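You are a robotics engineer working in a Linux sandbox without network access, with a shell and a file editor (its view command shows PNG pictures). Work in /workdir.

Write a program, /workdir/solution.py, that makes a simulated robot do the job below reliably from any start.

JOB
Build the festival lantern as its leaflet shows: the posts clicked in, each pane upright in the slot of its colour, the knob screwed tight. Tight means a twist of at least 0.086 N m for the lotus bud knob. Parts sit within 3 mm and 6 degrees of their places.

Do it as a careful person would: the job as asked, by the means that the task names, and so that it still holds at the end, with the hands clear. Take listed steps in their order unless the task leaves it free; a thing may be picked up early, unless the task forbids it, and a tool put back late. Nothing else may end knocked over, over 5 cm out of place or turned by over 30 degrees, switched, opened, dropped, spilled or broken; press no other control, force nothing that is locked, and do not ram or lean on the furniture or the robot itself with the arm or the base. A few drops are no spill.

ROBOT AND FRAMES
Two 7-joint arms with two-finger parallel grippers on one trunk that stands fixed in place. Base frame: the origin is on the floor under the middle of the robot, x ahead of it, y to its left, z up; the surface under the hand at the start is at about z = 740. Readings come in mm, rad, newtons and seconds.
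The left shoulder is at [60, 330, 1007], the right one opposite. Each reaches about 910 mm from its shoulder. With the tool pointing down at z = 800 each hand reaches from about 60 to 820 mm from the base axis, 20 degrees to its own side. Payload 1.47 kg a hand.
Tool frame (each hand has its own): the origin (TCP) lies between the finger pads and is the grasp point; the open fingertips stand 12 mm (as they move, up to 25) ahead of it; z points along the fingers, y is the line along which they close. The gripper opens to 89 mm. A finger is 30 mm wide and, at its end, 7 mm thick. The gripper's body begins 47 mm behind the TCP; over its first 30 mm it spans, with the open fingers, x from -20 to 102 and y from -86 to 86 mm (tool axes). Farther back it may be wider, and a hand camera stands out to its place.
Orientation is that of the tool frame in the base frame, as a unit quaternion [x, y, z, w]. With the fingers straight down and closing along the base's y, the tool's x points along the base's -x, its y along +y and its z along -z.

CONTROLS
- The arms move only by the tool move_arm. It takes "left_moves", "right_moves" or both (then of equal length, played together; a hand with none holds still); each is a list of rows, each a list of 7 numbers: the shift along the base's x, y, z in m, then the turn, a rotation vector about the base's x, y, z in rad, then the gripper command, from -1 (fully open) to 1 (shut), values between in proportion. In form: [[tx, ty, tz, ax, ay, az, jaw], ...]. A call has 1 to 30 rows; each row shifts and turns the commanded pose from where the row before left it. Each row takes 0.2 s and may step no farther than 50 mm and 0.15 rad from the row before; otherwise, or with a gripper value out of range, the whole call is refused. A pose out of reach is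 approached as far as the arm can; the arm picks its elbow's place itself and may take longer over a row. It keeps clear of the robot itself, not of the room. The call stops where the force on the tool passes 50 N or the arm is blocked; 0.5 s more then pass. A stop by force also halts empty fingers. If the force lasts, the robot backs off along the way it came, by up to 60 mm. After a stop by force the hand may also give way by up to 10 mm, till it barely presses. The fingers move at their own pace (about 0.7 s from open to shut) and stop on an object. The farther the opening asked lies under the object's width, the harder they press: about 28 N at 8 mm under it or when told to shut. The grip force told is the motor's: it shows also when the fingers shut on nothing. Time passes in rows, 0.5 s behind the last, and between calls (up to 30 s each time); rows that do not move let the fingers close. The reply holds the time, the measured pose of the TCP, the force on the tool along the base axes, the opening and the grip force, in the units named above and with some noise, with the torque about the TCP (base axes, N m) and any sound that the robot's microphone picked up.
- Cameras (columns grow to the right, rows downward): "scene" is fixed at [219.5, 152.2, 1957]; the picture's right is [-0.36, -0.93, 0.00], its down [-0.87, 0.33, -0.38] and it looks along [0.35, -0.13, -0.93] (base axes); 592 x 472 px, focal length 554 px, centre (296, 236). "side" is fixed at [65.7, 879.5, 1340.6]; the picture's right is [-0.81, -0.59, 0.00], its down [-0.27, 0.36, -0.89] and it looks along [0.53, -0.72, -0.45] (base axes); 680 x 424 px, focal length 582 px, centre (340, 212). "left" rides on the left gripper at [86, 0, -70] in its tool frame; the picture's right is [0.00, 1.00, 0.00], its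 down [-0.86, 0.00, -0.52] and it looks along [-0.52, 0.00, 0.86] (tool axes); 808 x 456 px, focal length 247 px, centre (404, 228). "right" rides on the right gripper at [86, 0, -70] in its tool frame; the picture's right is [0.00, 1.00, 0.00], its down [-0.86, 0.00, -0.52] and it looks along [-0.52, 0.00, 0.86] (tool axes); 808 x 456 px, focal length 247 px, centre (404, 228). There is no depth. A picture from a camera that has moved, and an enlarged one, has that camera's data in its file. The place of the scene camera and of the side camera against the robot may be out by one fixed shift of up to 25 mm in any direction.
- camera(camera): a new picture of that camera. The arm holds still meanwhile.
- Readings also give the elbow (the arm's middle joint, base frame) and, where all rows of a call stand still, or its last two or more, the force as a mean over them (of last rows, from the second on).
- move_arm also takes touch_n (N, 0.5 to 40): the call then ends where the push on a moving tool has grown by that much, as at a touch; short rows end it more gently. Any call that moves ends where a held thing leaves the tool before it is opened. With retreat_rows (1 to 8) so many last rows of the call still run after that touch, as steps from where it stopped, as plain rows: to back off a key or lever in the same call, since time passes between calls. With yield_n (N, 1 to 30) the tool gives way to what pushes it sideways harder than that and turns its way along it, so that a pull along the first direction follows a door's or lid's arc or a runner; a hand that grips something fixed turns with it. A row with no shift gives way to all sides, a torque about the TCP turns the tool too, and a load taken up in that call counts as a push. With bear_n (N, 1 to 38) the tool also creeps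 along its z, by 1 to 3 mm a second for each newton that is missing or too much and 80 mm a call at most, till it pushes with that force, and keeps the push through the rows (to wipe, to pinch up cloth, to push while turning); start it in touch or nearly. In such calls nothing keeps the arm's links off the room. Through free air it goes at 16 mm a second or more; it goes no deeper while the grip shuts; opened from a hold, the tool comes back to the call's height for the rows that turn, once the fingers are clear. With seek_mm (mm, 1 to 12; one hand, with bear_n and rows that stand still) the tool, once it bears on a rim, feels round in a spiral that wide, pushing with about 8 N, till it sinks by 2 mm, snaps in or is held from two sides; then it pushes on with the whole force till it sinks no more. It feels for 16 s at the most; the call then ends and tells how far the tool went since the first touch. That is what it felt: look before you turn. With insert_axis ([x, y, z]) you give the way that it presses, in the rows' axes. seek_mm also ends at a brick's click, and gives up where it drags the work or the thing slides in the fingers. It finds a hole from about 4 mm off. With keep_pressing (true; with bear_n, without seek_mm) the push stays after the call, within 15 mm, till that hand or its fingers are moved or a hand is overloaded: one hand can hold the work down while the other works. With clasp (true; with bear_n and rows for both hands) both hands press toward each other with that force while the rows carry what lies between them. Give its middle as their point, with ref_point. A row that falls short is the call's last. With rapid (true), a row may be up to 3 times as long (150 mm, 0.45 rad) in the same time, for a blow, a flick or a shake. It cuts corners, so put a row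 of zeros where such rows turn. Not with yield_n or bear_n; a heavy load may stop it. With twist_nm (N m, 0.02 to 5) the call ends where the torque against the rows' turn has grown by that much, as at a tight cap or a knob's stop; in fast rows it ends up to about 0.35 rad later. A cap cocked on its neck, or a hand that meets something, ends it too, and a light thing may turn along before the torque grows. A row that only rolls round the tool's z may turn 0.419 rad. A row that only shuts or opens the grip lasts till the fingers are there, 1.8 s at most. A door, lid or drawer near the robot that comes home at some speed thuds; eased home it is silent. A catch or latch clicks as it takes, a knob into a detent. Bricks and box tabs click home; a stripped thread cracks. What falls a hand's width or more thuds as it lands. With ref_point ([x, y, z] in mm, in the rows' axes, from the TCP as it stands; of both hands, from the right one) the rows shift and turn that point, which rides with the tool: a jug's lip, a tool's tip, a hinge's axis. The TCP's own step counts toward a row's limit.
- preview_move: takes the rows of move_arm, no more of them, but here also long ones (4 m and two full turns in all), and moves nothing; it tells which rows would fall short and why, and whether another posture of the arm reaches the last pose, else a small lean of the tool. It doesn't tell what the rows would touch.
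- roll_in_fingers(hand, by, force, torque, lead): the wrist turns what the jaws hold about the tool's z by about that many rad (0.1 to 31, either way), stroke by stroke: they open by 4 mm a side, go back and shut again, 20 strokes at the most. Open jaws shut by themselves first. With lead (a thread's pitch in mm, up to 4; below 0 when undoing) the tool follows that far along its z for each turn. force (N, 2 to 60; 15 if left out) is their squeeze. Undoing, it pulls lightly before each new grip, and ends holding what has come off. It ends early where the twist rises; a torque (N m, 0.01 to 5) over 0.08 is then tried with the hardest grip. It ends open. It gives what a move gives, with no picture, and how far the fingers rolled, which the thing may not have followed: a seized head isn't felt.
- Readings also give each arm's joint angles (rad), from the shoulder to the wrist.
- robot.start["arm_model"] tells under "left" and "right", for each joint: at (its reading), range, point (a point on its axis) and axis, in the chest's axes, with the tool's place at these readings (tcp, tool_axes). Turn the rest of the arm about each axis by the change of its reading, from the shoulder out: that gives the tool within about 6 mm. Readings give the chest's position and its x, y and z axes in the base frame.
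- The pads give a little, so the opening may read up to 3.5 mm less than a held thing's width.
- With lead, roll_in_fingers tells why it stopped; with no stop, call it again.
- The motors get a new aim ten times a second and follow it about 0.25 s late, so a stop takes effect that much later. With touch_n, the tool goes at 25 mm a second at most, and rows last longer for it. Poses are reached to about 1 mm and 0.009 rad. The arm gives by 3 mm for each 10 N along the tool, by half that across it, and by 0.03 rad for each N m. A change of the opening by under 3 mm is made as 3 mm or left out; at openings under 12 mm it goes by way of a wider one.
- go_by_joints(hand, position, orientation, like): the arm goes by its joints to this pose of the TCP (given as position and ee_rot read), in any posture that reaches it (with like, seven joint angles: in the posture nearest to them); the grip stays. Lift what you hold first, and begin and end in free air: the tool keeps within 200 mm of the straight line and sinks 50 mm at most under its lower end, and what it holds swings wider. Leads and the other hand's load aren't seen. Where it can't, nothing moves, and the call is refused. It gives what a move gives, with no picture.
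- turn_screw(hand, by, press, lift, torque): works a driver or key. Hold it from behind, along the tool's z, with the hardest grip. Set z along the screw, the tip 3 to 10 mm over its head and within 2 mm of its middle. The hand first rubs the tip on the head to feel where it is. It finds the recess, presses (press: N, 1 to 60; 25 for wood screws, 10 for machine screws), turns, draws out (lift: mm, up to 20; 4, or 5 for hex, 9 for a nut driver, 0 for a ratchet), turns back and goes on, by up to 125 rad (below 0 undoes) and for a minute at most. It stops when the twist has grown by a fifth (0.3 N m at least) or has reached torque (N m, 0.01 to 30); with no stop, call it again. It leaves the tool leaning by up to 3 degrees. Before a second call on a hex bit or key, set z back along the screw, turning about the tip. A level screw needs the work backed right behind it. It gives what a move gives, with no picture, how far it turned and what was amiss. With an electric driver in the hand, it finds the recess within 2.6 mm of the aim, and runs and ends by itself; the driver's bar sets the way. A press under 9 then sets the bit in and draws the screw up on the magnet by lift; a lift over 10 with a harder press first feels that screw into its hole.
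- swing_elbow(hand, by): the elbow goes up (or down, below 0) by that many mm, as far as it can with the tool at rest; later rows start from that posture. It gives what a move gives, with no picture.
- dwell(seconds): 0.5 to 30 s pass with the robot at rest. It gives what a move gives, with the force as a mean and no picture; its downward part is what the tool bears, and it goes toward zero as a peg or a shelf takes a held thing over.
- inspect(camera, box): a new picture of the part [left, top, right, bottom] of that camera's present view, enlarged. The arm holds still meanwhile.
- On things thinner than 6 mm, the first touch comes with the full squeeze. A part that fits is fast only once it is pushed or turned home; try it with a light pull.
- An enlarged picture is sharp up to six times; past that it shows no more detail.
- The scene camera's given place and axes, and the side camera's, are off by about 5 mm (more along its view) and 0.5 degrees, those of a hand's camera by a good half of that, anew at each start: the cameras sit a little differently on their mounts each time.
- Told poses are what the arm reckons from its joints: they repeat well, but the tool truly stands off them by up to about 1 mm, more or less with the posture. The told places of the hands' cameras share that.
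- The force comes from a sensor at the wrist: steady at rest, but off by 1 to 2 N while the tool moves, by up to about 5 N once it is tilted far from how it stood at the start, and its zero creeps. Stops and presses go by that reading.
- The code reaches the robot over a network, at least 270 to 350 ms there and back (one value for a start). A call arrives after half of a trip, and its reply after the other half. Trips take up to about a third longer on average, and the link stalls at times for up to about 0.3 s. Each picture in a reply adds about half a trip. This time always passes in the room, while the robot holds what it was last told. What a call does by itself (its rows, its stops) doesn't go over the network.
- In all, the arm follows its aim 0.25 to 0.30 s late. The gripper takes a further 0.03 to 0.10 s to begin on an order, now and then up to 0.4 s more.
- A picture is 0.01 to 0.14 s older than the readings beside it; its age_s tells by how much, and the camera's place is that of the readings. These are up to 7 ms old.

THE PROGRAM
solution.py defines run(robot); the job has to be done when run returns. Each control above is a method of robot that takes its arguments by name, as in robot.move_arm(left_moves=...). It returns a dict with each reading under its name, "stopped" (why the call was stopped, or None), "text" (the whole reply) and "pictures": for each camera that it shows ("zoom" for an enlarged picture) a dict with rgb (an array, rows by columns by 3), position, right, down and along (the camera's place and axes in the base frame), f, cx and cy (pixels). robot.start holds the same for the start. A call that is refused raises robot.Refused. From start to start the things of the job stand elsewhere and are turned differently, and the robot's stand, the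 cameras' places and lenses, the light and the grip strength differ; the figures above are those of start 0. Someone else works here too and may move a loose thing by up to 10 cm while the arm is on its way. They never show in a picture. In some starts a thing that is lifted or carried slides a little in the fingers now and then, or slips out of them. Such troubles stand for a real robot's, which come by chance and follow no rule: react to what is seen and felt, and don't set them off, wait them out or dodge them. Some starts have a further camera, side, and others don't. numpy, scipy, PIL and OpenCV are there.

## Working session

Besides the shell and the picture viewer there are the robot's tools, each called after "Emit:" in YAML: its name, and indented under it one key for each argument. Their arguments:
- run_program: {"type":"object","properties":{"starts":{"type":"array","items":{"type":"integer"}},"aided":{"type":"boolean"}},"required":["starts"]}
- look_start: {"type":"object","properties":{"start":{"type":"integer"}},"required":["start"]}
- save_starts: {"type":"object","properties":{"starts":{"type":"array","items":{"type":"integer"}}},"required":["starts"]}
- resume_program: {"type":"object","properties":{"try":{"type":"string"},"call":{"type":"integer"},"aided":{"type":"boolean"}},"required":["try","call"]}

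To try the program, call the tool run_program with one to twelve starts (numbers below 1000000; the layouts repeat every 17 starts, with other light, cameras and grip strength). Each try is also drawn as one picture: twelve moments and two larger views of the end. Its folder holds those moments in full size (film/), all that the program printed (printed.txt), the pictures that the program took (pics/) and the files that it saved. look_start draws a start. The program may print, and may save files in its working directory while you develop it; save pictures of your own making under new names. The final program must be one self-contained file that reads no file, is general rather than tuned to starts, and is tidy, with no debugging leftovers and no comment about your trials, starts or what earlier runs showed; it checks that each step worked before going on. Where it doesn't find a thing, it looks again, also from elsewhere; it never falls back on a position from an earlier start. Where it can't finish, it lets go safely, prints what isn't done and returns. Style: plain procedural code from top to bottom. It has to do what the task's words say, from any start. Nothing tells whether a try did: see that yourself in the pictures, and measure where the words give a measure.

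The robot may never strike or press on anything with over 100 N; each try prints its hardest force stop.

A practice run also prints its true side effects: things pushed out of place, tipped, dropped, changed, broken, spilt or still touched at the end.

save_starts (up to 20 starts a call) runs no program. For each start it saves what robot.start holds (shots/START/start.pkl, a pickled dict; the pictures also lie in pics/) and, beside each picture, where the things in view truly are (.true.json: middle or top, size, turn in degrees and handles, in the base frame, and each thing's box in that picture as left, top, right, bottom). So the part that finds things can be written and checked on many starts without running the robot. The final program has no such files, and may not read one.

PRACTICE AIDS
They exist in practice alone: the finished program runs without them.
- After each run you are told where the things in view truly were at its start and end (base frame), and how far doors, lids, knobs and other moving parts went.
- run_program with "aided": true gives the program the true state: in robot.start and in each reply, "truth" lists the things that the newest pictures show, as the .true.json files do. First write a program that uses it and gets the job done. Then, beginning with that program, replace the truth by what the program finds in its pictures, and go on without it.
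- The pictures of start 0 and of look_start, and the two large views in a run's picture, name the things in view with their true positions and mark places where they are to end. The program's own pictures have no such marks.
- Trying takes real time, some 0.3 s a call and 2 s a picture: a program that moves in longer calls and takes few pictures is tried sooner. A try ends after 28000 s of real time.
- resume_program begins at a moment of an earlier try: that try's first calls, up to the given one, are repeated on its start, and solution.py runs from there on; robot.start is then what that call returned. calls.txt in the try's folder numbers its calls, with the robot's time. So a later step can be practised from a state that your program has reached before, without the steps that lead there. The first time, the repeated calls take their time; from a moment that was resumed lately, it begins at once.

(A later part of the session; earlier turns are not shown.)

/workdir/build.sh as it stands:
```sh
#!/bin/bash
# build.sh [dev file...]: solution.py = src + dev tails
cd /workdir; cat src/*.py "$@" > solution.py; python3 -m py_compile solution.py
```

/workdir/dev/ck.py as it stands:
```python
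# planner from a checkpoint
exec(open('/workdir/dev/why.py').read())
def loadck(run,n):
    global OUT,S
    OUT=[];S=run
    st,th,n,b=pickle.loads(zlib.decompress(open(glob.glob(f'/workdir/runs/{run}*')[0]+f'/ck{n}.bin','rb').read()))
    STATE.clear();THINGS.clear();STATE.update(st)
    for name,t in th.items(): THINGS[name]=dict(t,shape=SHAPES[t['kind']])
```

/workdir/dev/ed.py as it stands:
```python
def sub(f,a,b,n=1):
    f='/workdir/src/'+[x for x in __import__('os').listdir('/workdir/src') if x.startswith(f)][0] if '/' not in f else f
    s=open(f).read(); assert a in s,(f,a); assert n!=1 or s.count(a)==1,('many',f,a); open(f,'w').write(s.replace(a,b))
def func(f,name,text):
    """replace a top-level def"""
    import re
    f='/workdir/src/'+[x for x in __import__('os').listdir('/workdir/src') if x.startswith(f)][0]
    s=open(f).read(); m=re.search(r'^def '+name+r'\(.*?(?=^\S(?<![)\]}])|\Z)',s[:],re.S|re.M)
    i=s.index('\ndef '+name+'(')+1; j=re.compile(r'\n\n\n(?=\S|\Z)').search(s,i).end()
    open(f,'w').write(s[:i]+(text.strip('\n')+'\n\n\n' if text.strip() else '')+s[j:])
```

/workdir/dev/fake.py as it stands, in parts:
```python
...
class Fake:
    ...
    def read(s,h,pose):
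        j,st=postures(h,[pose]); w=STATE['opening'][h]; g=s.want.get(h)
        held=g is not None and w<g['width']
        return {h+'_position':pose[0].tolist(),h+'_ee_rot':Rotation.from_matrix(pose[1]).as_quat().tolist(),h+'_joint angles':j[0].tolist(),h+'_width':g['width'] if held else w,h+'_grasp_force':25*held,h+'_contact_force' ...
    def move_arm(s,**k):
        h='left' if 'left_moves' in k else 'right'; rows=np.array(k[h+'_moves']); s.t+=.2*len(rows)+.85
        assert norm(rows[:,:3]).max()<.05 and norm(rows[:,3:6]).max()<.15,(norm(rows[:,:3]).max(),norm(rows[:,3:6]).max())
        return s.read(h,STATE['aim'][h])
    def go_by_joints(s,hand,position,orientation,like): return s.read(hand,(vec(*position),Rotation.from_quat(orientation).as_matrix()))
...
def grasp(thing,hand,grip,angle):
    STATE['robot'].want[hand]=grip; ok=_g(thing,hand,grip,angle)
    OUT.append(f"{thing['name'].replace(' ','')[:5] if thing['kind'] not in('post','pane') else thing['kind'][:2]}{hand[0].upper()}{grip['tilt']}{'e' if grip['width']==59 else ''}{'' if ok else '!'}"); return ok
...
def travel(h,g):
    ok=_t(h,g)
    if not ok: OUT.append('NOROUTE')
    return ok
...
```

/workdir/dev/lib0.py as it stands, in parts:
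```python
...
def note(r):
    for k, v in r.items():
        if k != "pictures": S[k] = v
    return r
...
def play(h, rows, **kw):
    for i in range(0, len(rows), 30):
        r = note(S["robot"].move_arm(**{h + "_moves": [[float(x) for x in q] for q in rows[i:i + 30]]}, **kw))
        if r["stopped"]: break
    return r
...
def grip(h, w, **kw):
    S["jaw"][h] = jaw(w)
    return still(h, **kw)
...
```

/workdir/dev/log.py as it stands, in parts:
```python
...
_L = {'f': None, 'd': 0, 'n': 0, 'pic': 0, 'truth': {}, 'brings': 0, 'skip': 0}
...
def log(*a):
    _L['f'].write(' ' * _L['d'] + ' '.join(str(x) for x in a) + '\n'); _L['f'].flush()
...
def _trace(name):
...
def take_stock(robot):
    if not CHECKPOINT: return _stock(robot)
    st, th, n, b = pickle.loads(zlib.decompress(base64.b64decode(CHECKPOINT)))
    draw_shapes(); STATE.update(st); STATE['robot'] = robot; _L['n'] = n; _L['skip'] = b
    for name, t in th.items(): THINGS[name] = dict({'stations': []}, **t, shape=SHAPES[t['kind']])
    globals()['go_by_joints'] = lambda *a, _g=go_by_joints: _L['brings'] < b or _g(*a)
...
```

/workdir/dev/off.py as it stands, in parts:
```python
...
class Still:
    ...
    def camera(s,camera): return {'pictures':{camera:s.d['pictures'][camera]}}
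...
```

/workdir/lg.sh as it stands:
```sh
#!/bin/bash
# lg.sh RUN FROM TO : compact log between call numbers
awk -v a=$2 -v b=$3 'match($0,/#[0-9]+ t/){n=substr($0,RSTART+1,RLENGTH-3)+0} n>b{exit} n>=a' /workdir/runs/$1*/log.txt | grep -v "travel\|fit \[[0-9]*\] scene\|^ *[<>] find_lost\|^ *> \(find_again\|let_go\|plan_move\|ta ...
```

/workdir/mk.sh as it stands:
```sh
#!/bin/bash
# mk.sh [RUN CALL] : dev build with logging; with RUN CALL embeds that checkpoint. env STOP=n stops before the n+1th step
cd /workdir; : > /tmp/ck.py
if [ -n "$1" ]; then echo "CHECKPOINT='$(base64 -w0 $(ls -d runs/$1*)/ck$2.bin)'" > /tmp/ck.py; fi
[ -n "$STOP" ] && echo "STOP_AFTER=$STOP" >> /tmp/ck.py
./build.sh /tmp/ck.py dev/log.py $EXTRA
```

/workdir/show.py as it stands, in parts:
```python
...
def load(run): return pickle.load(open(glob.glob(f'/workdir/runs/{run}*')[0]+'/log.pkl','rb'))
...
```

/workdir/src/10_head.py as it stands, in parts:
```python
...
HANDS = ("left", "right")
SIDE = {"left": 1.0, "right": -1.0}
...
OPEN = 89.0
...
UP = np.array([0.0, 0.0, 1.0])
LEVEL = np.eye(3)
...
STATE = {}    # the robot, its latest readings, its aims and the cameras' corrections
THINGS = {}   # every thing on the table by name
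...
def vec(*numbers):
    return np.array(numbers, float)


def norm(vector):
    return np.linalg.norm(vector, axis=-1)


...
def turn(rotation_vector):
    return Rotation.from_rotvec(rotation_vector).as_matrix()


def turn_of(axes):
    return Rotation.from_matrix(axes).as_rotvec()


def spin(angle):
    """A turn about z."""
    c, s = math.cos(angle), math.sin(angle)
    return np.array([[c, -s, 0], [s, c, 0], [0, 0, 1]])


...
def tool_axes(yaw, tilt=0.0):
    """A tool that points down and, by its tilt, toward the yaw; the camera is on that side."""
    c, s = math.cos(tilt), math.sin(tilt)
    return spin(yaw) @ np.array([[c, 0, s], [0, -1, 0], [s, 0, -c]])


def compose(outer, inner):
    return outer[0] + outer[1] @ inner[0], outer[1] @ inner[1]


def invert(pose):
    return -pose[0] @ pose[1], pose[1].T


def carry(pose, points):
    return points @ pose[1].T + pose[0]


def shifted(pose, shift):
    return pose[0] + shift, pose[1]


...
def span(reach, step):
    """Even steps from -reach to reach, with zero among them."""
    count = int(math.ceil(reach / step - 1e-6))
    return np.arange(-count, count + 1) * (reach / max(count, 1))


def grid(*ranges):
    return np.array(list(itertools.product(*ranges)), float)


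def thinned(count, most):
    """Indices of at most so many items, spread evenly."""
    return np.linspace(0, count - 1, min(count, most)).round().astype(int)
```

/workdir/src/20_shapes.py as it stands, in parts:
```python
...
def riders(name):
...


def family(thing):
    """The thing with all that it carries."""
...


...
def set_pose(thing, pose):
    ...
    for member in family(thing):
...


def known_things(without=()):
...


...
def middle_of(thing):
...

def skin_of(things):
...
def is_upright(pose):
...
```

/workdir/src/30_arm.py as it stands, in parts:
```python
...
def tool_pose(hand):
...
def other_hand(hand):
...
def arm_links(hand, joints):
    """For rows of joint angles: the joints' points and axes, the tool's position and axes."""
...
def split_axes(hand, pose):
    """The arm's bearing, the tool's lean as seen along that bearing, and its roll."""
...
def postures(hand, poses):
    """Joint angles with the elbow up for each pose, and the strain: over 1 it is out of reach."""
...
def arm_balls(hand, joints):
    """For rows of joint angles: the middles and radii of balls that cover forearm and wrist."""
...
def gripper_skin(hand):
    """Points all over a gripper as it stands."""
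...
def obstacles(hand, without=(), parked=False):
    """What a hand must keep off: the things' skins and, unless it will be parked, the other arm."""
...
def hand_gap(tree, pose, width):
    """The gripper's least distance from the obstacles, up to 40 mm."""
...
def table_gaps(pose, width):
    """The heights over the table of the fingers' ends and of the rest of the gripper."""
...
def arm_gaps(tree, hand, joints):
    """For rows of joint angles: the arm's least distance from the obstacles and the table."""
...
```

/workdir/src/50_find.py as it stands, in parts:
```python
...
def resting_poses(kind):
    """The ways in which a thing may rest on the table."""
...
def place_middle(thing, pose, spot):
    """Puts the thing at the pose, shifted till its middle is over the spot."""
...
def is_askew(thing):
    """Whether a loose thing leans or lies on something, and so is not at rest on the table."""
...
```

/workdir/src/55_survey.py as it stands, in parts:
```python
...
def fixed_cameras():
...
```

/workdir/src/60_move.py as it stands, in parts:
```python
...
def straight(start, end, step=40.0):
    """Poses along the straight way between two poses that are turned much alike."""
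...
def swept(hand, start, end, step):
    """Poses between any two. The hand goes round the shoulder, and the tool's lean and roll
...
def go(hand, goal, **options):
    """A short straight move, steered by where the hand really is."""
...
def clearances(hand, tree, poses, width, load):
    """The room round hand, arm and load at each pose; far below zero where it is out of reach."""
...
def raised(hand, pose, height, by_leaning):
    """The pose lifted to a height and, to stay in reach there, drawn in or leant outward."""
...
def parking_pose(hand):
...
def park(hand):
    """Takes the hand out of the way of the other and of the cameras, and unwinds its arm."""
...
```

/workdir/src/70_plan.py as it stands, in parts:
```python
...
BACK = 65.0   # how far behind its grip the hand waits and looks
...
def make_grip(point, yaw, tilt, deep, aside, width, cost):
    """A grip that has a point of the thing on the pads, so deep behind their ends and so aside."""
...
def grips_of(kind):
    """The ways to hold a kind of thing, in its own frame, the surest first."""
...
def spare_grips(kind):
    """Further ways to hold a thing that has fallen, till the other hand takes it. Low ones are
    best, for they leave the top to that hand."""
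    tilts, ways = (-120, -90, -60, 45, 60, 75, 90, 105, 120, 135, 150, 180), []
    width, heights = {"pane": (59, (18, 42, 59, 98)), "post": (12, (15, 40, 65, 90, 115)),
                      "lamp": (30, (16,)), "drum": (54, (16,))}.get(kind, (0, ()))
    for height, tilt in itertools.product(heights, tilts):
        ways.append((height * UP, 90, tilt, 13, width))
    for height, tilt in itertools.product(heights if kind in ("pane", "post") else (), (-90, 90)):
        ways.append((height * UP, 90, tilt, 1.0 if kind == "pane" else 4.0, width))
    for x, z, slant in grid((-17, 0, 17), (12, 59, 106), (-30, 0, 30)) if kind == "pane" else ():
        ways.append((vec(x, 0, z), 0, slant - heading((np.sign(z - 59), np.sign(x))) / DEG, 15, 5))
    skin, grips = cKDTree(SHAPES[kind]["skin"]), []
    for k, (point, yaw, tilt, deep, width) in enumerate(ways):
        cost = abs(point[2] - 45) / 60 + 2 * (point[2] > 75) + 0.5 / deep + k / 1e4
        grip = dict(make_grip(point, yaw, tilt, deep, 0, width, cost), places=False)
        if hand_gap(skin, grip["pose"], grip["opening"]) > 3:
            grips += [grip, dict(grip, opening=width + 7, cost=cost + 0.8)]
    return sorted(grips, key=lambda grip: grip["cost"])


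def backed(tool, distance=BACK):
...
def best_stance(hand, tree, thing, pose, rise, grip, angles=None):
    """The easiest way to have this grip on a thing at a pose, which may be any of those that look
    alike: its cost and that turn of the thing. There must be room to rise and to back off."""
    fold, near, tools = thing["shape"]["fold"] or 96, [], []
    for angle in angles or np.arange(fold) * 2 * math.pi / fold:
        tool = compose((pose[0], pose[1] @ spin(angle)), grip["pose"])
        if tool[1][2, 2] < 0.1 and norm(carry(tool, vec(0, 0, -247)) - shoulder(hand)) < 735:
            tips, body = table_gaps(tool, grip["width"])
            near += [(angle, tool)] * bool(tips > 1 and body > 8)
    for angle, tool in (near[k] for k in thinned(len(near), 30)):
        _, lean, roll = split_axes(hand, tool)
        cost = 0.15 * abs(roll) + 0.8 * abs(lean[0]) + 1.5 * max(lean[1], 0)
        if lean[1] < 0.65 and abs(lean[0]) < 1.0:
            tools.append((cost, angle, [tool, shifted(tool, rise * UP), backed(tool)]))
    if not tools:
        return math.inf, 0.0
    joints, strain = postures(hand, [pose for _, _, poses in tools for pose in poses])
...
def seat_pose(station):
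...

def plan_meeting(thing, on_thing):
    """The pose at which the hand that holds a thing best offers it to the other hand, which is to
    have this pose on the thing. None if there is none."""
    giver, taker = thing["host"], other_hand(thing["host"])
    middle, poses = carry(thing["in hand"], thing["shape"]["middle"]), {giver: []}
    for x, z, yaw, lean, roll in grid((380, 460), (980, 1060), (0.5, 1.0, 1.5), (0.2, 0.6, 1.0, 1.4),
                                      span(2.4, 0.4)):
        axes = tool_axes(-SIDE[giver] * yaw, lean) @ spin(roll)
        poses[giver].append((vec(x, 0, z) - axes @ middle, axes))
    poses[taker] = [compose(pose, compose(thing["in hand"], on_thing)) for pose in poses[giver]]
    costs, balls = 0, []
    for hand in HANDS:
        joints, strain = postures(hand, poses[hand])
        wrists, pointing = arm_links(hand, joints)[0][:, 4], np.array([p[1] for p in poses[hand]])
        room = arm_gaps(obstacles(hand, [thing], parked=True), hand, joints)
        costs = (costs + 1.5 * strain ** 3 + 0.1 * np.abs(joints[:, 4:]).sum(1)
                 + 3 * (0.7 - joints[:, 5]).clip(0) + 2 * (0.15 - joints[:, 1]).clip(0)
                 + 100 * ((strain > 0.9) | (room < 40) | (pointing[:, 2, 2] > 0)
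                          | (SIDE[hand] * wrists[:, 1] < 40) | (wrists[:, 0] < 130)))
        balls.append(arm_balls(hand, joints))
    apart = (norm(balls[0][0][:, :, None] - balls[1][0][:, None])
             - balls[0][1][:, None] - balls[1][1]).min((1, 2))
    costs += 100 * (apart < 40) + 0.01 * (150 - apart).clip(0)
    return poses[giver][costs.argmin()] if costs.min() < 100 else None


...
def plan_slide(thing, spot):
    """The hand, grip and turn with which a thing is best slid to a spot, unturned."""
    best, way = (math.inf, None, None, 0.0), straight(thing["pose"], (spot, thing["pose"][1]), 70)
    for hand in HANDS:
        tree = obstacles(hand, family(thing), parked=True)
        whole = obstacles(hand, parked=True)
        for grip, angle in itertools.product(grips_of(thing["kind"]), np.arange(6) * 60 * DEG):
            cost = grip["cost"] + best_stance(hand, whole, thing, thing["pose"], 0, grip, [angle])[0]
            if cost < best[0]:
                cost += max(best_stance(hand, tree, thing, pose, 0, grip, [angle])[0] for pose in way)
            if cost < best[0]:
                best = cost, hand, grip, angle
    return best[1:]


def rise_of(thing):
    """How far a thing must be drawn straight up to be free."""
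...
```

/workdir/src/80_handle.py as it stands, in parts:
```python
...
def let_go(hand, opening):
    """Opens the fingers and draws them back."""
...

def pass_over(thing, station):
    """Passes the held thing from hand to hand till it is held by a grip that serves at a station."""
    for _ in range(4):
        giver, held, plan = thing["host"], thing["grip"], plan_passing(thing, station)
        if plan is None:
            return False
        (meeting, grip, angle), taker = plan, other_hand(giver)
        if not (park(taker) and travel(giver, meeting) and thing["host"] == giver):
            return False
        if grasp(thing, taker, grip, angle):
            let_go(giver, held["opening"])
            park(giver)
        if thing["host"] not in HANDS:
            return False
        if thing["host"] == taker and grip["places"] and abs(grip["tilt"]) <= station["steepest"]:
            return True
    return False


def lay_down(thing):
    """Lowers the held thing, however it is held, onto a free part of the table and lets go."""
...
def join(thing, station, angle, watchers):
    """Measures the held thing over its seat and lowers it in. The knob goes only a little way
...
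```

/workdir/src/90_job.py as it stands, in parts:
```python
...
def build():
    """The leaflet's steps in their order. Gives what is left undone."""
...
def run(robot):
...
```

```bash
cd /workdir && cat > /tmp/e.py <<'EOF'
exec(open('/workdir/dev/ed.py').read())
sub('70','''            cost = grip["cost"] + best_stance(hand, whole, thing, thing["pose"], 0, grip, [angle])[0]
''','''            cost = grip["cost"] + best_stance(hand, whole, thing, thing["pose"], 0,
                                              dict(grip, width=grip["opening"]), [angle])[0]
''')
EOF
python3 /tmp/e.py; (timeout 550 python3 dev/fake.py '[0,3,5]' 1 > /tmp/a.txt 2>&1 &  timeout 550 python3 dev/fake.py '[1,7,11]' 1 > /tmp/b.txt 2>&1; wait); cat /tmp/a.txt /tmp/b.txt
```

```text
0 23s sim567 OK [500. -10.] knobR-75 knobR-30 lampL45 drumR50 baseL45 poL0 poL0 poL0 poL0 poL0 poL0 paR0 paR0 paR0 paR20e paR0 paR0 paR20e paR0 frameL0 roofR0 knobR0
3 20s sim505 OK [480. -40.] knobL-30 lampR35 drumR35 baseL45 poL0 poL0 poL0 poL0 poL0 poL0 paR0 paR0 paR0 paR0 paR0 paR0 frameL0 roofR0 knobR0
5 21s sim553 OK [480. -40.] knobL-75 knobR-30 lampR35 drumR20 baseL45 poL0 poL0 poL0 poL0 poL0 poL0 paR0 paR0 paR0 paR20e paR0 paR0 paR0 frameL0 roofR0 knobR0
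1 25s sim573 OK [450. -60.] lampR45 drumR35 baseL45 poL0 poL0 poL0 poL0 poL0 poL0 paR0 paR0 paR0 paR20e paR0 paR0 paR0 frameL0 roofR0 knobL105 knobL-30 knobL0
7 23s sim552 OK [510.   0.] knobR-30 lampL45 drumR45 baseR45 poL0 poL0 poL0 poL0 poL0 poL15 poL0 paR0 paR0 paR0 paR20e paR0 paR0 paR0 frameL0 roofR0 knobR0
11 21s sim520 OK [510.  -0.] knobL-30 lampR45 drumL50 baseL45 poL0 poL0 poL0 poL0 poL0 poL0 paR0 paR0 paR0 paR20e paR0 paR0 paR0 frameL0 roofR45 knobL0
```

```bash
cd /workdir && cat > dev/fake2.py <<'EOF'
# fallen things: planner dry run. usage: kind starts seed
__name__='x'
exec(open('/workdir/dev/fake.py').read())
KIND=sys.argv[1]
_b=bring
def bring(thing,goals,fasten=None):
    global OUT
    if thing['kind']!=KIND or (KIND=='knob' and not fasten): return _b(thing,goals,fasten)
    CNT[0]+=1
    if KIND in('post','pane') and CNT[0] not in(2,5): return _b(thing,goals,fasten)
    tree=cKDTree(skin_of(known_things([thing]))); a=thing['pose'][0]; b=seat_pose(goals[0])[0]
    for _ in range(1000):
        rests=[r for r in resting_poses(KIND) if not is_upright(r)] or resting_poses(KIND); r=rests[0]
        spot=a+(b-a)*G.uniform(0,1)+G.normal(0,50,3)
        ax=spin(G.uniform(0,6.28))@r[1]
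        thing['host']=None; thing['station']=None; place_middle(thing,(r[0],ax),spot)
        if tree.query(skin_of([thing]))[0].min()>3 and behind_ok(thing): break
    gap=tree.query(skin_of([thing]))[0].min(); OUT=[]; t0=time.time(); s0=STATE['robot'].t
    ok=_b(thing,goals,fasten); print(S,KIND,spot[:2].round(),'gap',round(gap),'OK' if ok else 'FAIL',f'{time.time()-t0:.0f}s sim{STATE["robot"].t-s0:.0f}',' '.join(OUT),flush=True)
    if not ok or CNT[0]>=5 or KIND not in('post','pane'): raise SystemExit
    return ok
def behind_ok(t): return norm((middle_of(t)-THINGS['base']['pose'][0])[:2])>110
for S in eval(sys.argv[2]):
    SEED=S+100*int(sys.argv[3]); G=np.random.default_rng(SEED); OUT=[]; CNT=[0]; R=Fake(pickle.load(open(f'shots/{S}/start.pkl','rb'))); take_stock(R)
    for h in HANDS: go_by_joints(h,parking_pose(h))
    try: build()
    except SystemExit: pass
EOF
(timeout 570 python3 dev/fake2.py post 'range(0,8)' 1 > /tmp/a.txt 2>&1 &  timeout 570 python3 dev/fake2.py pane 'range(0,8)' 1 > /tmp/b.txt 2>&1; wait); cut -c1-200 /tmp/a.txt /tmp/b.txt
```

```text
0 post [667.  22.] gap 25 OK 2s sim49 poL90 poR0
0 post [648.   2.] gap 20 OK 2s sim48 poL90 poR0
1 post [570. -30.] gap 6 OK 3s sim47 poL90 poR0
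1 post [501.  99.] gap 30 OK 2s sim47 poL90 poR0
2 post [537. 131.] gap 16 OK 2s sim45 poL90 poR0
2 post [412.  24.] gap 9 OK 2s sim67 poR-90 poL0
3 post [499. 104.] gap 6 OK 1s sim44 poL90 poR0
3 post [ 418. -151.] gap 3 OK 4s sim76 poR-90 poL-120 poR0
4 post [632. -42.] gap 6 OK 3s sim73 poR90 poL-120 poR0
4 post [545. 105.] gap 12 OK 2s sim46 poL90 poR0
5 post [588.  58.] gap 15 OK 2s sim60 poL-90 poR0
5 post [500. 103.] gap 9 OK 2s sim56 poR90 poL0
6 post [678. 165.] gap 46 OK 2s sim47 poL90 poR0
6 post [604. 206.] gap 6 OK 2s sim46 poL90 poR0
7 post [628. 135.] gap 15 OK 2s sim47 poL90 poR0
7 post [516. 146.] gap 18 OK 2s sim59 poL-90 poR0
0 pane [669. -81.] gap 23 FAIL 6s sim30 paR-90e NOROUTE paL0! NOROUTE paL0! NOROUTE paL0! NOROUTE paL0! LOST['pane 4']
1 pane [298. -57.] gap 21 OK 3s sim60 paL-90e paR0
1 pane [ 594. -177.] gap 27 OK 2s sim57 paR90e paL0
2 pane [695.  35.] gap 14 OK 2s sim53 paL90e paR0
2 pane [ 452. -206.] gap 38 FAIL 5s sim36 paR-90e NOROUTE paL0! NOROUTE paL0! NOROUTE paL0! NOROUTE paL0! LOST['pane 3']
3 pane [ 694. -112.] gap 24 OK 2s sim57 paR90e paL0
3 pane [415. 136.] gap 31 OK 2s sim55 paR90e paL0
4 pane [ 672. -103.] gap 34 FAIL 5s sim31 paR-90e NOROUTE paL0! NOROUTE paL0! NOROUTE paL0! NOROUTE paL0! LOST['pane 4']
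5 pane [ 720. -110.] gap 53 OK 2s sim59 paR90e paL0
5 pane [ 603. -132.] gap 17 FAIL 4s sim16 paR90e NOROUTE NOROUTE NOROUTE LOST['pane 3']
6 pane [ 392. -110.] gap 6 OK 3s sim58 paL-90e paR0
6 pane [664. -52.] gap 22 OK 4s sim58 paR90e paL0
7 pane [333.   9.] gap 21 OK 3s sim57 paL-90e paR0
7 pane [621. -76.] gap 4 FAIL 4s sim0 
```

```bash
cd /workdir && cat > /tmp/d.py <<'EOF'
src=open('/workdir/dev/fake2.py').read().replace("for S in eval(sys.argv[2])","""
_pr=plan_route
def plan_route(h,goal):
    r=_pr(h,goal)
    if r is None and not DONE:
        DONE.append(1); start=tool_pose(h); o=other_hand(h)
        print('noroute',h,'from',start[0].round(),split_axes(h,start),'to',goal[0].round(),split_axes(h,goal),'z',goal[1][:,2],'j',postures(h,[goal]),'other',tool_pose(o)[0].round(),tool_pose(o)[1][:,2])
        held=[m for t in riders(h) for m in family(t)]; load=carry(invert(start),skin_of(held)); tree=obstacles(h,held)
        poses=swept(h,start,goal,40); print('strain',postures(h,poses)[1]); print('gap',np.array([clearances(h,tree,[p],STATE['opening'][h],load)[0] for p in poses]).round())
    return r
for S in eval(sys.argv[2])""").replace("CNT=[0];","CNT=[0]; DONE=[];")
exec(src)
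EOF
python3 /tmp/d.py pane '[0,4,5]' 1 2>&1 | sed 's/array//g' | cut -c1-420
```

```text
noroute left from [ 420.  700. 1040.] (0.7987451697124973, ([0., 0., 0.]), 0.0012548302875026666) to [341.  12. 981.] (-1.4510804094501615, ([ 1.53, -0.34,  0.  ]), -0.4190510845047664) z [ 1.   -0.1  -0.01] j (([[ 1.51, -0.11, -0.09,  2.72, -1.79,  1.45,  0.85]]), ([0.68])) other [ 460.   -4. 1000.] [ 0.01  0.2  -0.98]
strain [0.   0.   0.   0.   0.   0.   0.   0.   0.   0.   0.   0.   0.   0.   0.   0.   0.   0.   0.   0.   0.   0.   0.   0.   0.   0.   0.   0.   0.   0.   0.02 0.06 0.09
 0.13 0.16 0.2  0.23 0.26 0.29 0.33 0.36 0.38 0.42 0.46 0.5  0.54 0.58 0.61 0.65 0.68]
gap [40. 40. 40. 40. 40. 40. 40. 40. 40. 40. 40. 40. 40. 40. 40. 40. 40. 40. 40. 40. 40. 40. 40. 40. 40. 40. 40. 40. 40. 35. 18.  3.  0.  0.  0.  0.  0.  6.  4.  4. 10. 23.
 30. 20. 11.  1.  7. 17. 26. 36.]
0 pane [669. -81.] gap 23 FAIL 6s sim30 paR-90e NOROUTE paL0! NOROUTE paL0! NOROUTE paL0! NOROUTE paL0! LOST['pane 4']
noroute left from [ 420.  700. 1040.] (0.7988802832383949, ([0., 0., 0.]), 0.0011197167616050824) to [341.  12. 981.] (-1.4510400279612878, ([ 1.53, -0.34,  0.  ]), -0.4190914659936401) z [ 1.   -0.1  -0.01] j (([[ 1.51, -0.11, -0.09,  2.72, -1.79,  1.45,  0.85]]), ([0.68])) other [ 477.   -6. 1000.] [ 0.01  0.2  -0.98]
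strain [0.   0.   0.   0.   0.   0.   0.   0.   0.   0.   0.   0.   0.   0.   0.   0.   0.   0.   0.   0.   0.   0.   0.   0.   0.   0.   0.   0.   0.   0.   0.02 0.06 0.09
 0.13 0.16 0.2  0.23 0.26 0.29 0.32 0.35 0.38 0.42 0.46 0.5  0.54 0.58 0.61 0.65 0.68]
gap [40. 40. 40. 40. 40. 40. 40. 40. 40. 40. 40. 40. 40. 40. 40. 40. 40. 40. 40. 40. 40. 40. 40. 40. 40. 40. 40. 40. 40. 31. 15.  3.  0.  0.  0.  0.  9.  6.  4.  4. 10. 23.
 30. 20. 11.  1.  7. 17. 26. 36.]
4 pane [ 672. -103.] gap 34 FAIL 6s sim31 paR-90e NOROUTE paL0! NOROUTE paL0! NOROUTE paL0! NOROUTE paL0! LOST['pane 4']
5 pane [ 720. -110.] gap 53 OK 2s sim59 paR90e paL0
noroute right from [ 603. -132.  775.] (0.3496711051665505, ([-0., -0.,  0.]), 0.18162987944220105) to [ 457.   -2. 1000.] (0.711562239788153, ([-0.04, -0.2 ,  0.  ]), 0.188437760211847) z [ 0.17  0.1  -0.98] j (([[ 0.71, -0.01, -0.  ,  2.02, -0.05,  0.94, -0.17]]), ([0.])) other [ 420.  700. 1040.] [ 0.  0. -1.]
strain [0. 0. 0. 0. 0. 0. 0. 0. 0. 0. 0. 0.]
gap [ 0.  0.  0.  0.  0.  0.  1. 16. 36. 40. 40. 40.]
5 pane [ 603. -132.] gap 17 FAIL 5s sim16 paR90e NOROUTE NOROUTE NOROUTE LOST['pane 3']
```

```bash
cd /workdir && grep -n "left the tool\|leaves the tool\|slipped\|has left\|no longer" runs/0[12]*/log.txt | cut -c1-260 | sed 's/ T \[[^]]*\]//' | head -20
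```

```text
runs/015_start0/log.txt:225:    #64 t151  l30  [ 468.2 -298.   783.2] F [ 0.5 -0.2  0.1] w 17.6 0.1 stopped in row 30 (left hand): the held thing left the tool; the commanded pose is now the measured one stopped in row 30 (left hand): the held 
runs/022_start7/log.txt:157: #53 t138  r1  [543.2  28.  901.6] F [-0.2 -0.3 -0.8] w 0.0 21.0 stopped in row 1 (right hand): the held thing left the tool; the commanded pose is now the measured one stopped in row 1 (right hand): the held thing l
runs/022_start7/log.txt:527: #423 t690  r1  [545.3  28.8 900. ] F [ 0.1 -1.   1.7] w 0.0 21.0 stopped in row 1 (right hand): the held thing left the tool; the commanded pose is now the measured one stopped in row 1 (right hand): the held thing 
runs/024_start11/log.txt:1438:   #645 t1021  r13  [ 625.7 -180.3  967.5] F [-0.9  0.7 -0.4] w 0.0 20.5 stopped in row 5 (right hand): the held thing left the tool; the commanded pose is now the measured one stopped in row 5 (right hand): the
runs/025_start19/log.txt:363:   #106 t248  r20  [643.8 -34.5 950.6] F [0.3 0.2 0.3] w 49.1 0.1 stopped in row 13 (right hand): the held thing left the tool; the commanded pose is now the measured one heard: thud | stopped in row 13 (right hand)
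runs/025_start19/log.txt:594:   #197 t395  l9  [613.4  73.2 959.8] F [-0.3 -0.2 -0.2] w 3.6 0.1 stopped in row 5 (left hand): the held thing left the tool; the commanded pose is now the measured one stopped in row 5 (left hand): the held thing 
runs/025_start30/log.txt:709:   #256 t473  l8  [556.8 154.6 932.4] F [-0.1  0.4  0. ] w 3.0 0.0 stopped in row 3 (left hand): the held thing left the tool; the commanded pose is now the measured one stopped in row 3 (left hand): the held thing 
```

```bash
cd /workdir && for a in "024_start11 642 646" "025_start19 103 107" "025_start19 194 198" "025_start30 253 262"; do echo "== $a"; W=150 ./lg.sh $a | sed 's/ T \[[^]]*\]//' | grep -v "PEEK\|^fit" | head -14; done; grep -n "thud" runs/02[2-5]*/log.txt | cut -c1-90 | head; ls runs | tail -12
```

```text
== 024_start11 642 646
#643 t1019 r1 T6 [635.9 -229.3 887.8] F [-1.3 0.9 -0.6] w 4.8 26.4 
< take True 
> put pane 6 @base 0.00
#645 t1021 r13 [625.7 -180.3 967.5] F [-0.9 0.7 -0.4] w 0.0 20.5 STOP5 the held thing left the tool; 
< put False 
> find_seated pane 6 scene
> fit_seated pane 6 @rack [view:scene]
< fit_seated True 
< find_seated True 
< plan_move [@rack right grip50/59 0.00 0.00] 
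> grasp pane 6 right grip50/59 0.00
== 025_start19 103 107
#103 t241 r1 T5 [843.3 -111.9 798.8] F [0.7 -0.3 0.6] w 68.8 0.0 
#104 t243 r1 [843.3 -112.3 798.7] F [0.4 -0.3 0.7] w 52.7 15.0 
< grasp True (2s)
#105 t244 r1 T6 [842.5 -112.5 810.2] F [0.1 -0.1 0.3] w 52.7 15.2 
< take True (2s)
> put drum @lamp 0.46
#106 t248 r20 [643.8 -34.5 950.6] F [0.3 0.2 0.3] w 49.1 0.1 STOP13 the held thing left the tool; 
< put False 
> find_seated drum scene
> fit_seated drum @lamp [view:scene]
< fit_seated False 
< find_seated False 
> find drum view:scene
< find True (2s)
== 025_start19 194 198
#194 t390 l1 T5 [607.9 165.2 862.9] F [-0.1 -0.2 0. ] w 26.8 0.0 
#195 t391 l1 [608. 165.3 862.8] F [-0.4 -0.3 -0.1] w 12.1 20.4 
< grasp True 
#196 t393 l1 T6 [607.7 165.4 890.8] F [-0.3 -0.1 -0.7] w 12.1 20.2 
< take True 
> put post 1 @base 5.76
#197 t395 l9 [613.4 73.2 959.8] F [-0.3 -0.2 -0.2] w 3.6 0.1 STOP5 the held thing left the tool; 
< put False 
> find frame view:scene [523.6 339.6 772. ] 140
< find False 
> find_seated post 1 scene
> fit_seated post 1 @block [view:scene]
< fit_seated False 
> fit_seated post 1 @base [view:scene]
== 025_start30 253 262
#253 t469 l2 T5 [566.6 192.6 862.7] F [-0.2 0.5 -0.4] w 26.6 0.1 
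#254 t470 l1 [566.6 192.7 863. ] F [-0.2 0.2 -0.2] w 11.8 19.9 
< grasp True 
#255 t472 l1 T6 [566.8 192.6 891.2] F [-0.1 0.2 -0.2] w 11.5 1.6 
< take True 
> put post 3 @base 0.20
#256 t473 l8 [556.8 154.6 932.4] F [-0.1 0.4 0. ] w 3.0 0.0 STOP3 the held thing left the tool; 
< put False 
> find_seated post 3 scene
> fit_seated post 3 @block [view:scene]
< fit_seated False 
> fit_seated post 3 @base [view:scene]
< fit_seated False 
< find_seated False 
runs/023_start7/log.txt:1961:  #820 t1514 roll_in_fingers l0 {'by': 20, 'force': 15, 'torq
runs/025_start19/log.txt:363:   #106 t248  r20  [643.8 -34.5 950.6] F [0.3 0.2 0.3] T [-40
runs/025_start30/log.txt:2367:  #1236 t1655 roll_in_fingers l0 {'by': 20, 'force': 15, 'to
023_start7
023_start9
024_start11
024_start13
024_start15
024_start16
025_start18
025_start19
025_start21
025_start22
025_start25
025_start30
```

```bash
cd /workdir && cat > /tmp/e.py <<'EOF'
exec(open('/workdir/dev/ed.py').read())
func('60','plan_route','''
def detours(hand, start, goal):
    """Lists of poses to pass on the way: none, ever higher ones, then ones behind or beside."""
    yield []
    for height, by_leaning in itertools.product(range(860, 1200, 45), (False, True)):
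        if height > min(start[0][2], goal[0][2]) + 15:
            yield [raised(hand, pose, height, by_leaning) for pose in (start, goal)]
    for back, aside, pose in itertools.product((60, 0, 120), (200, 0), (goal, start)):
        stops = [backed(pose, back), shifted(backed(pose, back), vec(0, SIDE[hand] * aside, 0))]
        yield stops[::-1] if pose is goal else stops


def plan_route(hand, goal):
    """The poses to pass on a clear way to the goal, the lowest such way; None without one."""
    start, best = tool_pose(hand), (0.0, None)
    held = [member for thing in riders(hand) for member in family(thing)]
    load = carry(invert(start), skin_of(held))
    load, tree = load[thinned(len(load), 500)], obstacles(hand, held)
    width = STATE[hand + "_width"] if held else STATE["opening"][hand]
    at_ends = [max(clearances(hand, tree, [pose], width, load)[0], 1) for pose in (start, goal)]
    for stops in detours(hand, start, goal):
        stops = [start, *stops, goal]
        poses = [pose for a, b in zip(stops, stops[1:]) for pose in swept(hand, a, b, 14)]
        positions = np.array([pose[0] for pose in poses])
        wanted = np.min([0.75 * gap + 0.12 * norm(positions - end[0])
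                         for gap, end in zip(at_ends, (start, goal))], axis=0).clip(max=22)
        share = (clearances(hand, tree, poses, width, load) / wanted).min()
        if share >= 1:
            return stops[1:]
        best = max(best, (share, stops[1:]), key=lambda pair: pair[0])
    return best[1] if best[0] > 0.4 else None
''')
sub('70','''(wrists[:, 0] < 130)))''','''(wrists[:, 0] < 200)))''')
sub('70','''grid((380, 460), (980, 1060), (0.5, 1.0, 1.5)''','''grid((420, 520), (980, 1060), (0.5, 1.0, 1.5)''')
EOF
python3 /tmp/e.py; sed -i "s/poses=swept(h,start,goal,40);/print('hand',hand_gap(tree,start,STATE[h+'_width']),'load',load_gap(tree,skin_of(held)) if held else 0,[(t['name'],round(hand_gap(cKDTree(skin_of([t])),start,STATE[h+'_width']))) for t in known_things(held) if hand_gap(cKDTree(skin_of([t])),start,STATE[h+'_width'])<10]); poses=swept(h,start,goal,40);/" /tmp/d.py;  python3 /tmp/d.py pane '[0,2,4,5]' 1 2>&1 | sed 's/array//g' | cut -c1-320
```

```text
0 pane [669. -81.] gap 23 OK 2s sim61 paR-90e paL0
0 pane [ 613. -166.] gap 6 OK 2s sim57 paR-90e paL0
2 pane [695.  35.] gap 14 OK 2s sim53 paL90e paR0
2 pane [ 452. -206.] gap 38 OK 2s sim62 paR-90e paL0
4 pane [ 672. -103.] gap 34 OK 2s sim56 paR-90e paL0
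4 pane [ 603. -130.] gap 4 OK 4s sim60 paR90e paL0
5 pane [ 720. -110.] gap 53 OK 2s sim59 paR90e paL0
noroute right from [ 603. -132.  775.] (0.3496711051665505, ([-0., -0.,  0.]), 0.18162987944220105) to [ 517.   -2. 1000.] (0.6351787414800233, ([-0.03, -0.2 ,  0.  ]), 0.6648212585199766) z [ 0.17  0.1  -0.98] j (([[ 0.64,  0.14, -0.  ,  1.83, -0.03,  0.97, -0.65]]), ([0.])) other [ 420.  700. 1040.] [ 0.  0. -1.]
hand 1.8770599493615845 load 17.11448668319896 [('base', 9), ('post 2', 2)]
strain [0. 0. 0. 0. 0. 0. 0. 0. 0. 0.]
gap [ 0.  0.  0.  1.  1.  1. 14. 36. 40. 40.]
5 pane [ 603. -132.] gap 17 FAIL 7s sim16 paR90e NOROUTE NOROUTE NOROUTE LOST['pane 3']
```

```bash
cd /workdir && cat > /tmp/e.py <<'EOF'
exec(open('/workdir/dev/ed.py').read())
func('80','take','''
def take(thing, hand, grip, angle):
    """Grasps a thing and draws it straight up, till it and the hand are free."""
    rise, host = rise_of(thing), thing["host"]
    if not grasp(thing, hand, grip, angle):
        return False
    start, tree = STATE["aim"][hand], obstacles(hand, family(thing))
    while host is None and rise < 150 \\
            and hand_gap(tree, shifted(start, rise * UP), grip["width"]) < 8:
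        rise += 10
    if not go(hand, shifted(tool_pose(hand), rise * UP), touch_n=6) and thing["host"] == hand:
        play(hand, straight(STATE["aim"][hand], start))
        let_go(hand, grip["opening"])
        thing["host"] = host
    return thing["host"] == hand
''')
EOF
python3 /tmp/e.py; (timeout 570 python3 dev/fake2.py pane 'range(5,17)' 1 > /tmp/a.txt 2>&1 &  (timeout 280 python3 dev/fake2.py lamp 'range(0,8)' 1;  timeout 280 python3 dev/fake2.py drum 'range(0,8)' 1)> /tmp/b.txt 2>&1; wait); cut -c1-170 /tmp/a.txt /tmp/b.txt
```

```text
5 pane [ 720. -110.] gap 53 OK 2s sim59 paR90e paL0
5 pane [ 603. -132.] gap 17 OK 3s sim58 paR90e paL0
6 pane [ 392. -110.] gap 6 OK 2s sim58 paL-90e paR0
6 pane [664. -52.] gap 22 OK 3s sim60 paR90e paL0
7 pane [333.   9.] gap 21 OK 5s sim60 paL-90e paR0
7 pane [621. -76.] gap 4 FAIL 4s sim0 
8 pane [692. -96.] gap 8 FAIL 2s sim0 
9 pane [ 629. -168.] gap 24 OK 2s sim56 paR-90e paL0
9 pane [ 639. -168.] gap 6 OK 2s sim55 paR90e paL0
10 pane [611. -11.] gap 15 OK 2s sim54 paR90e paL0
10 pane [ 398. -182.] gap 34 OK 2s sim61 paR-90e paL0
11 pane [ 531. -144.] gap 7 OK 2s sim54 paR90e paL0
11 pane [ 685. -125.] gap 12 OK 2s sim55 paR90e paL0
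12 pane [715. -98.] gap 13 OK 2s sim59 paR90e paL0
12 pane [ 776. -320.] gap 16 FAIL 7s sim32 paR-90e NOROUTE paL0! NOROUTE paL0! NOROUTE paL0! NOROUTE paL0! LOST['pane 3']
13 pane [ 411. -152.] gap 39 OK 2s sim59 paL-90e paR0
13 pane [ 447. -186.] gap 34 OK 2s sim58 paR90e paL0
14 pane [650. -25.] gap 15 OK 4s sim58 paR90e paL0
14 pane [755. -63.] gap 9 OK 2s sim57 paR90e paL0
15 pane [ 640. -103.] gap 11 OK 3s sim57 paR-90e paL0
15 pane [ 638. -128.] gap 3 OK 2s sim58 paR90e paL0
16 pane [683. -61.] gap 12 FAIL 2s sim0 
0 lamp [504. -83.] gap 54 OK 2s sim65 lampL90 lampR45
1 lamp [739. -60.] gap 14 FAIL 2s sim0 
2 lamp [800. -23.] gap 56 FAIL 2s sim0 
3 lamp [ 796. -243.] gap 10 FAIL 2s sim0 
4 lamp [476. -42.] gap 45 OK 2s sim53 lampR90 lampL45
5 lamp [544.  33.] gap 4 FAIL 2s sim0 
6 lamp [569. 203.] gap 27 OK 2s sim56 lampL90 lampR45
7 lamp [761.  91.] gap 40 OK 2s sim58 lampL90 lampR45
0 drum [832.  35.] gap 53 OK 11s sim42 drumR58
1 drum [ 714. -212.] gap 19 OK 3s sim52 drumR90 drumR62
2 drum [907. -48.] gap 134 FAIL 2s sim0 
3 drum [ 815. -329.] gap 62 OK 2s sim42 drumR72
4 drum [ 466. -158.] gap 82 OK 2s sim39 drumL62
5 drum [485.  21.] gap 57 OK 1s sim33 drumL62
6 drum [797. -35.] gap 78 OK 2s sim70 drumR120 drumL20
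7 drum [869. -72.] gap 85 FAIL 2s sim0 
```

```bash
cd /workdir && python3 /tmp/d.py pane '[12]' 1 2>&1 | sed 's/array//g' | cut -c1-420
```

```text
12 pane [715. -98.] gap 13 OK 2s sim59 paR90e paL0
noroute left from [ 420.  700. 1040.] (0.7988765915119371, ([0., 0., 0.]), 0.0011234084880628091) to [401.  12. 981.] (-1.2564580020696632, ([ 1.43, -0.63,  0.  ]), -0.6136734918852647) z [ 1.   -0.1  -0.01] j (([[ 1.39, -0.07, -0.18,  2.67, -1.98,  1.34,  0.87]]), ([0.51])) other [ 481.   -0. 1000.] [ 0.01  0.2  -0.98]
hand 40.0 load 0 []
strain [0.   0.   0.   0.   0.   0.   0.   0.   0.   0.   0.   0.   0.   0.   0.   0.   0.   0.   0.   0.   0.   0.   0.   0.   0.   0.   0.   0.   0.   0.01 0.04 0.07 0.1
 0.13 0.15 0.18 0.21 0.24 0.26 0.29 0.31 0.34 0.36 0.38 0.4  0.43 0.46 0.48 0.51]
gap [40. 40. 40. 40. 40. 40. 40. 40. 40. 40. 40. 40. 40. 40. 40. 40. 40. 40. 40. 40. 40. 40. 40. 40. 40. 40. 40. 40. 40. 40. 32. 16.  4.  0.  0.  0.  0.  0. 10. 19. 20. 24.
 21. 13.  6.  9. 18. 27. 36.]
12 pane [ 776. -320.] gap 16 FAIL 8s sim32 paR-90e NOROUTE paL0! NOROUTE paL0! NOROUTE paL0! NOROUTE paL0! LOST['pane 3']
```

```bash
cd /workdir && cat > /tmp/e.py <<'EOF'
exec(open('/workdir/dev/ed.py').read())
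func('70','plan_meeting','''
def plan_meeting(thing, on_thing, tried):
    """How the hand that holds a thing best offers it to the other hand, which is to have this
    pose on the thing: the cost and the pose. Poses like those tried cost more."""
    giver, taker = thing["host"], other_hand(thing["host"])
    middle, poses = carry(thing["in hand"], thing["shape"]["middle"]), {giver: []}
    for x, z, yaw, lean, roll in grid((420, 520), (980, 1060), (0.5, 1.0, 1.5),
                                      (0.2, 0.6, 1.0, 1.4), span(2.5, 0.42)):
        axes = tool_axes(-SIDE[giver] * yaw, lean) @ spin(roll)
        poses[giver].append((vec(x, 0, z) - axes @ middle, axes))
    poses[taker] = [compose(pose, compose(thing["in hand"], on_thing)) for pose in poses[giver]]
    costs = np.array([sum(3.0 * (norm(turn_of(pose[1] @ old[1].T)) < 0.8) for old in tried)
                      for pose in poses[giver]], float)
    balls = []
    for hand in HANDS:
        joints, strain = postures(hand, poses[hand])
        wrists, pointing = arm_links(hand, joints)[0][:, 4], np.array([p[1] for p in poses[hand]])
        room = arm_gaps(obstacles(hand, [thing], parked=True), hand, joints)
        costs += (1.5 * strain ** 3 + 0.3 * joints[:, 4] ** 2 + 0.1 * np.abs(joints[:, 6])
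                  + 3 * (0.7 - joints[:, 5]).clip(0) + 2 * (0.15 - joints[:, 1]).clip(0)
                  + 100 * ((strain > 0.9) | (room < 40) | (pointing[:, 2, 2] > 0)
                           | (SIDE[hand] * wrists[:, 1] < 40) | (wrists[:, 0] < 200)))
        balls.append(arm_balls(hand, joints))
    apart = (norm(balls[0][0][:, :, None] - balls[1][0][:, None])
             - balls[0][1][:, None] - balls[1][1]).min((1, 2))
    costs += 100 * (apart < 40) + 0.01 * (150 - apart).clip(0)
    return costs.min(), poses[giver][costs.argmin()]
''')
func('70','plan_passing','''
def plan_passing(thing, station, tried):
    """How the other hand best takes the held thing: (meeting pose, grip, turn), or None. A grip
    that serves at the station comes first."""
    taker, options = other_hand(thing["host"]), []
    tree, holder = obstacles(taker, [thing], parked=True), cKDTree(gripper_skin(thing["host"]))
    for grip in grips_of(thing["kind"]):
        cost = best_stance(taker, tree, thing, seat_pose(station), station["rise"], grip)[0]
        serves = cost < math.inf and abs(grip["tilt"]) <= station["steepest"]
        options.append((grip["cost"] + (cost if serves else 30), grip))
    options += [(20 + grip["cost"], grip) for grip in spare_grips(thing["kind"])]
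    fold = thing["shape"]["fold"] or 8
    for _, grip in sorted(options, key=lambda pair: pair[0]):
        best = 100, None
        for angle in np.arange(fold) * 2 * math.pi / fold:
            on_thing = compose((0 * UP, spin(angle)), grip["pose"])
            gap = min(hand_gap(holder, backed(compose(thing["pose"], on_thing), back),
                               grip["opening"]) for back in (0, 30, BACK))
            if gap > 8:
                cost, meeting = plan_meeting(thing, on_thing, tried)
                best = min(best, (cost + 10 / gap, (meeting, grip, angle)), key=lambda way: way[0])
        if best[1]:
            return best[1]
    return None
''')
func('80','pass_over','''
def pass_over(thing, station):
    """Passes the held thing from hand to hand till it is held by a grip that serves at a station."""
    tried = []
    for _ in range(5):
        giver, held, plan = thing["host"], thing["grip"], plan_passing(thing, station, tried)
        if plan is None:
            return False
        (meeting, grip, angle), taker = plan, other_hand(giver)
        tried.append(meeting)
        if park(taker) and travel(giver, meeting) and thing["host"] == giver \\
                and grasp(thing, taker, grip, angle):
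            let_go(giver, held["opening"])
            park(giver)
        if thing["host"] not in HANDS:
            return False
        if thing["host"] == taker and grip["places"] and abs(grip["tilt"]) <= station["steepest"]:
            return True
    return False
''')
sub('70','''            tips, body = table_gaps(tool, grip["width"])
''','''            tips, body = np.minimum(table_gaps(tool, grip["width"]),
                                    table_gaps(tool, grip["opening"]))
''')
sub('70','''    for height, tilt in itertools.product(heights if kind in ("pane", "post") else (), (-90, 90)):
        ways.append((height * UP, 90, tilt, 1.0 if kind == "pane" else 4.0, width))
''','''    for height, tilt in itertools.product(heights, (-90, 90) if kind == "pane" else tilts[:9]):
        ways.append((height * UP, 90, tilt, 1.0 if kind == "pane" else 4.0, width))
    if kind == "drum":
        grip = make_grip(0 * UP, 0, 0, 12, 0, 50, 0.5)
        pose = compose((25 * UP, turn(vec(math.pi / 2, 0, 0))), shifted(grip["pose"], 22 * UP))
        ends = [dict(grip, pose=pose, tilt=90, opening=70, places=False)]
'''.split('    if kind == "drum"')[0])
EOF
python3 /tmp/e.py; (timeout 570 python3 dev/fake2.py pane '[0,4,12]' 1 > /tmp/a.txt 2>&1 &  (timeout 280 python3 dev/fake2.py lamp 'range(0,8)' 1;  timeout 280 python3 dev/fake2.py drum '[2,7,8,9,10,11,12]' 1)> /tmp/b.txt 2>&1; wait); cut -c1-170 /tmp/a.txt /tmp/b.txt
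```

```text
0 pane [669. -81.] gap 23 OK 2s sim52 paR-90e paL0
0 pane [ 613. -166.] gap 6 OK 2s sim51 paR-90e paL0
4 pane [ 672. -103.] gap 34 OK 2s sim51 paR-90e paL0
4 pane [ 603. -130.] gap 4 OK 4s sim50 paR90e paL0
12 pane [715. -98.] gap 13 OK 2s sim50 paR90e paL0
12 pane [ 776. -320.] gap 16 OK 2s sim51 paR-90e paL0
0 lamp [504. -83.] gap 54 OK 3s sim60 lampL90 lampR45
1 lamp [739. -60.] gap 14 OK 4s sim46 lampL105 lampR45
2 lamp [800. -23.] gap 56 OK 3s sim56 lampR-60 lampL45
3 lamp [ 796. -243.] gap 10 FAIL 3s sim0 
4 lamp [476. -42.] gap 45 OK 3s sim48 lampR90 lampL45
5 lamp [544.  33.] gap 4 OK 4s sim59 lampL-60 lampR45
6 lamp [569. 203.] gap 27 OK 3s sim50 lampL90 lampR45
7 lamp [761.  91.] gap 40 OK 3s sim52 lampL90 lampR45
2 drum [907. -48.] gap 134 FAIL 2s sim0 
7 drum [869. -72.] gap 85 FAIL 3s sim0 
8 drum [716. -56.] gap 54 OK 2s sim37 drumL72
9 drum [736.  50.] gap 35 OK 2s sim34 drumL62
10 drum [868.  52.] gap 40 OK 3s sim33 drumL65
11 drum [784.  19.] gap 6 OK 6s sim39 drumR65
12 drum [ 904. -183.] gap 61 FAIL 3s sim0 
```

```bash
cd /workdir && cat > dev/drop.py <<'EOF'

# ======== dev: drop things on purpose to practise the recovery (aided runs give the truth)
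for _n in 'find_fallen look_round pass_over plan_passing lay_down tell_top join drag unscrew'.split():
    if _n in globals(): _trace(_n)
_D = {}
_KIND = {'lamp': 'lamp', 'drum': 'drum', 'post': 'post', 'pane': 'pane', 'knob': 'knob', 'frame': 'frame', 'roof': 'roof'}
def _truth(thing):
    seen = {}
    for c in fixed_cameras():
        for t in STATE['robot'].camera(camera=c).get('truth') or []: seen[(t['name'], tuple(np.round(t['centre'])))] = t
    key = thing['colour'] if thing['kind'] == 'pane' else thing['kind']
    return [f"{t['name']} {t['centre']} yaw {t['yaw']} tilt {t['tilt']}" for t in seen.values() if thing['kind'] in t['name'] and (thing['kind'] != 'post' or abs(t['centre'][2] - 813) > 2.5 and abs(t['centre'][2] - 826) > 1.5) and (thing['kind'] != 'pane' or t['tilt'] > 9 or t['centre'][2] < 802)]
_play = play
def play(hand, poses, **options):
    if not _D:
        g = _D['rng'] = np.random.default_rng(int(STATE['first views']['scene']['told'][0][0] * 100) % 9999 + globals().get('DROP_SEED', 0))
        _D['left'] = {k: g.random() < p for k, p in globals().get('DROP_P', {'lamp': .6, 'drum': .6, 'knob': .4, 'frame': .3, 'roof': .3}).items()}
        _D['left'].update({f'post {k}': True for k in g.permutation(6)[:globals().get('DROP_POSTS', 2)] + 1}); _D['left'].update({f'pane {k}': True for k in g.permutation(6)[:globals().get('DROP_PANES', 3)] + 1})
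    held = riders(hand)
    if not (held and len(poses) >= 7 and not options and _D['left'].get(held[0]['name'])): return _play(hand, poses, **options)
    thing = held[0]; _D['left'][thing['name']] = False; k = int(_D['rng'].integers(1, min(len(poses) - 4, 12)))
    jaw = lambda w: float(np.clip(1 - 2 * w / OPEN, -1, 1)); rows = []
    for i, (position, axes) in enumerate(poses[:k + 3]):
        aim = STATE['aim'][hand]
        rows.append([*((position - aim[0]) / 1000).tolist(), *turn_of(axes @ aim[1].T).round(6).tolist(), jaw(STATE['opening'][hand] if i < k else thing['grip']['width'] + 14)]); STATE['aim'][hand] = position, axes
    note(STATE['robot'].move_arm(**{hand + '_moves': rows})); STATE['robot'].dwell(seconds=1.5); _play(hand, [STATE['aim'][hand]])
    STATE['stopped'] = 'the held thing left the tool'; _D['last'] = thing['name']
    log('DROP', thing['name'], 'at', middle_of(thing), 'TRUTH', _truth(thing)); print(f"DROP {thing['name']}", end=' ')
    return False
_ff = find_fallen
def find_fallen(thing):
    r = _ff(thing); log('FOUND', r, thing['name'], middle_of(thing), 'z', thing['pose'][1][:, 2] * 100, thing['host'], 'askew', is_askew(thing), 'TRUTH', _truth(thing)); return r
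def _lenient(name):
    f = globals()[name]
    def g(thing, *a):
        top = not _L['d']; r = f(thing, *a)
        if top and not r and thing['kind'] in ('post', 'pane'):
            if thing['host'] in HANDS: lay_down(thing)
            set_pose(thing, (vec(2000, 0, 740), LEVEL)); thing.update(host='base' if thing['kind'] == 'post' else 'nowhere', lost=False, kind='gone'); return True
        return r
    globals()[name] = g
_lenient('bring'); _lenient('set_pane')
EOF
EXTRA=dev/drop.py ./mk.sh
```

```text
(no output)
```

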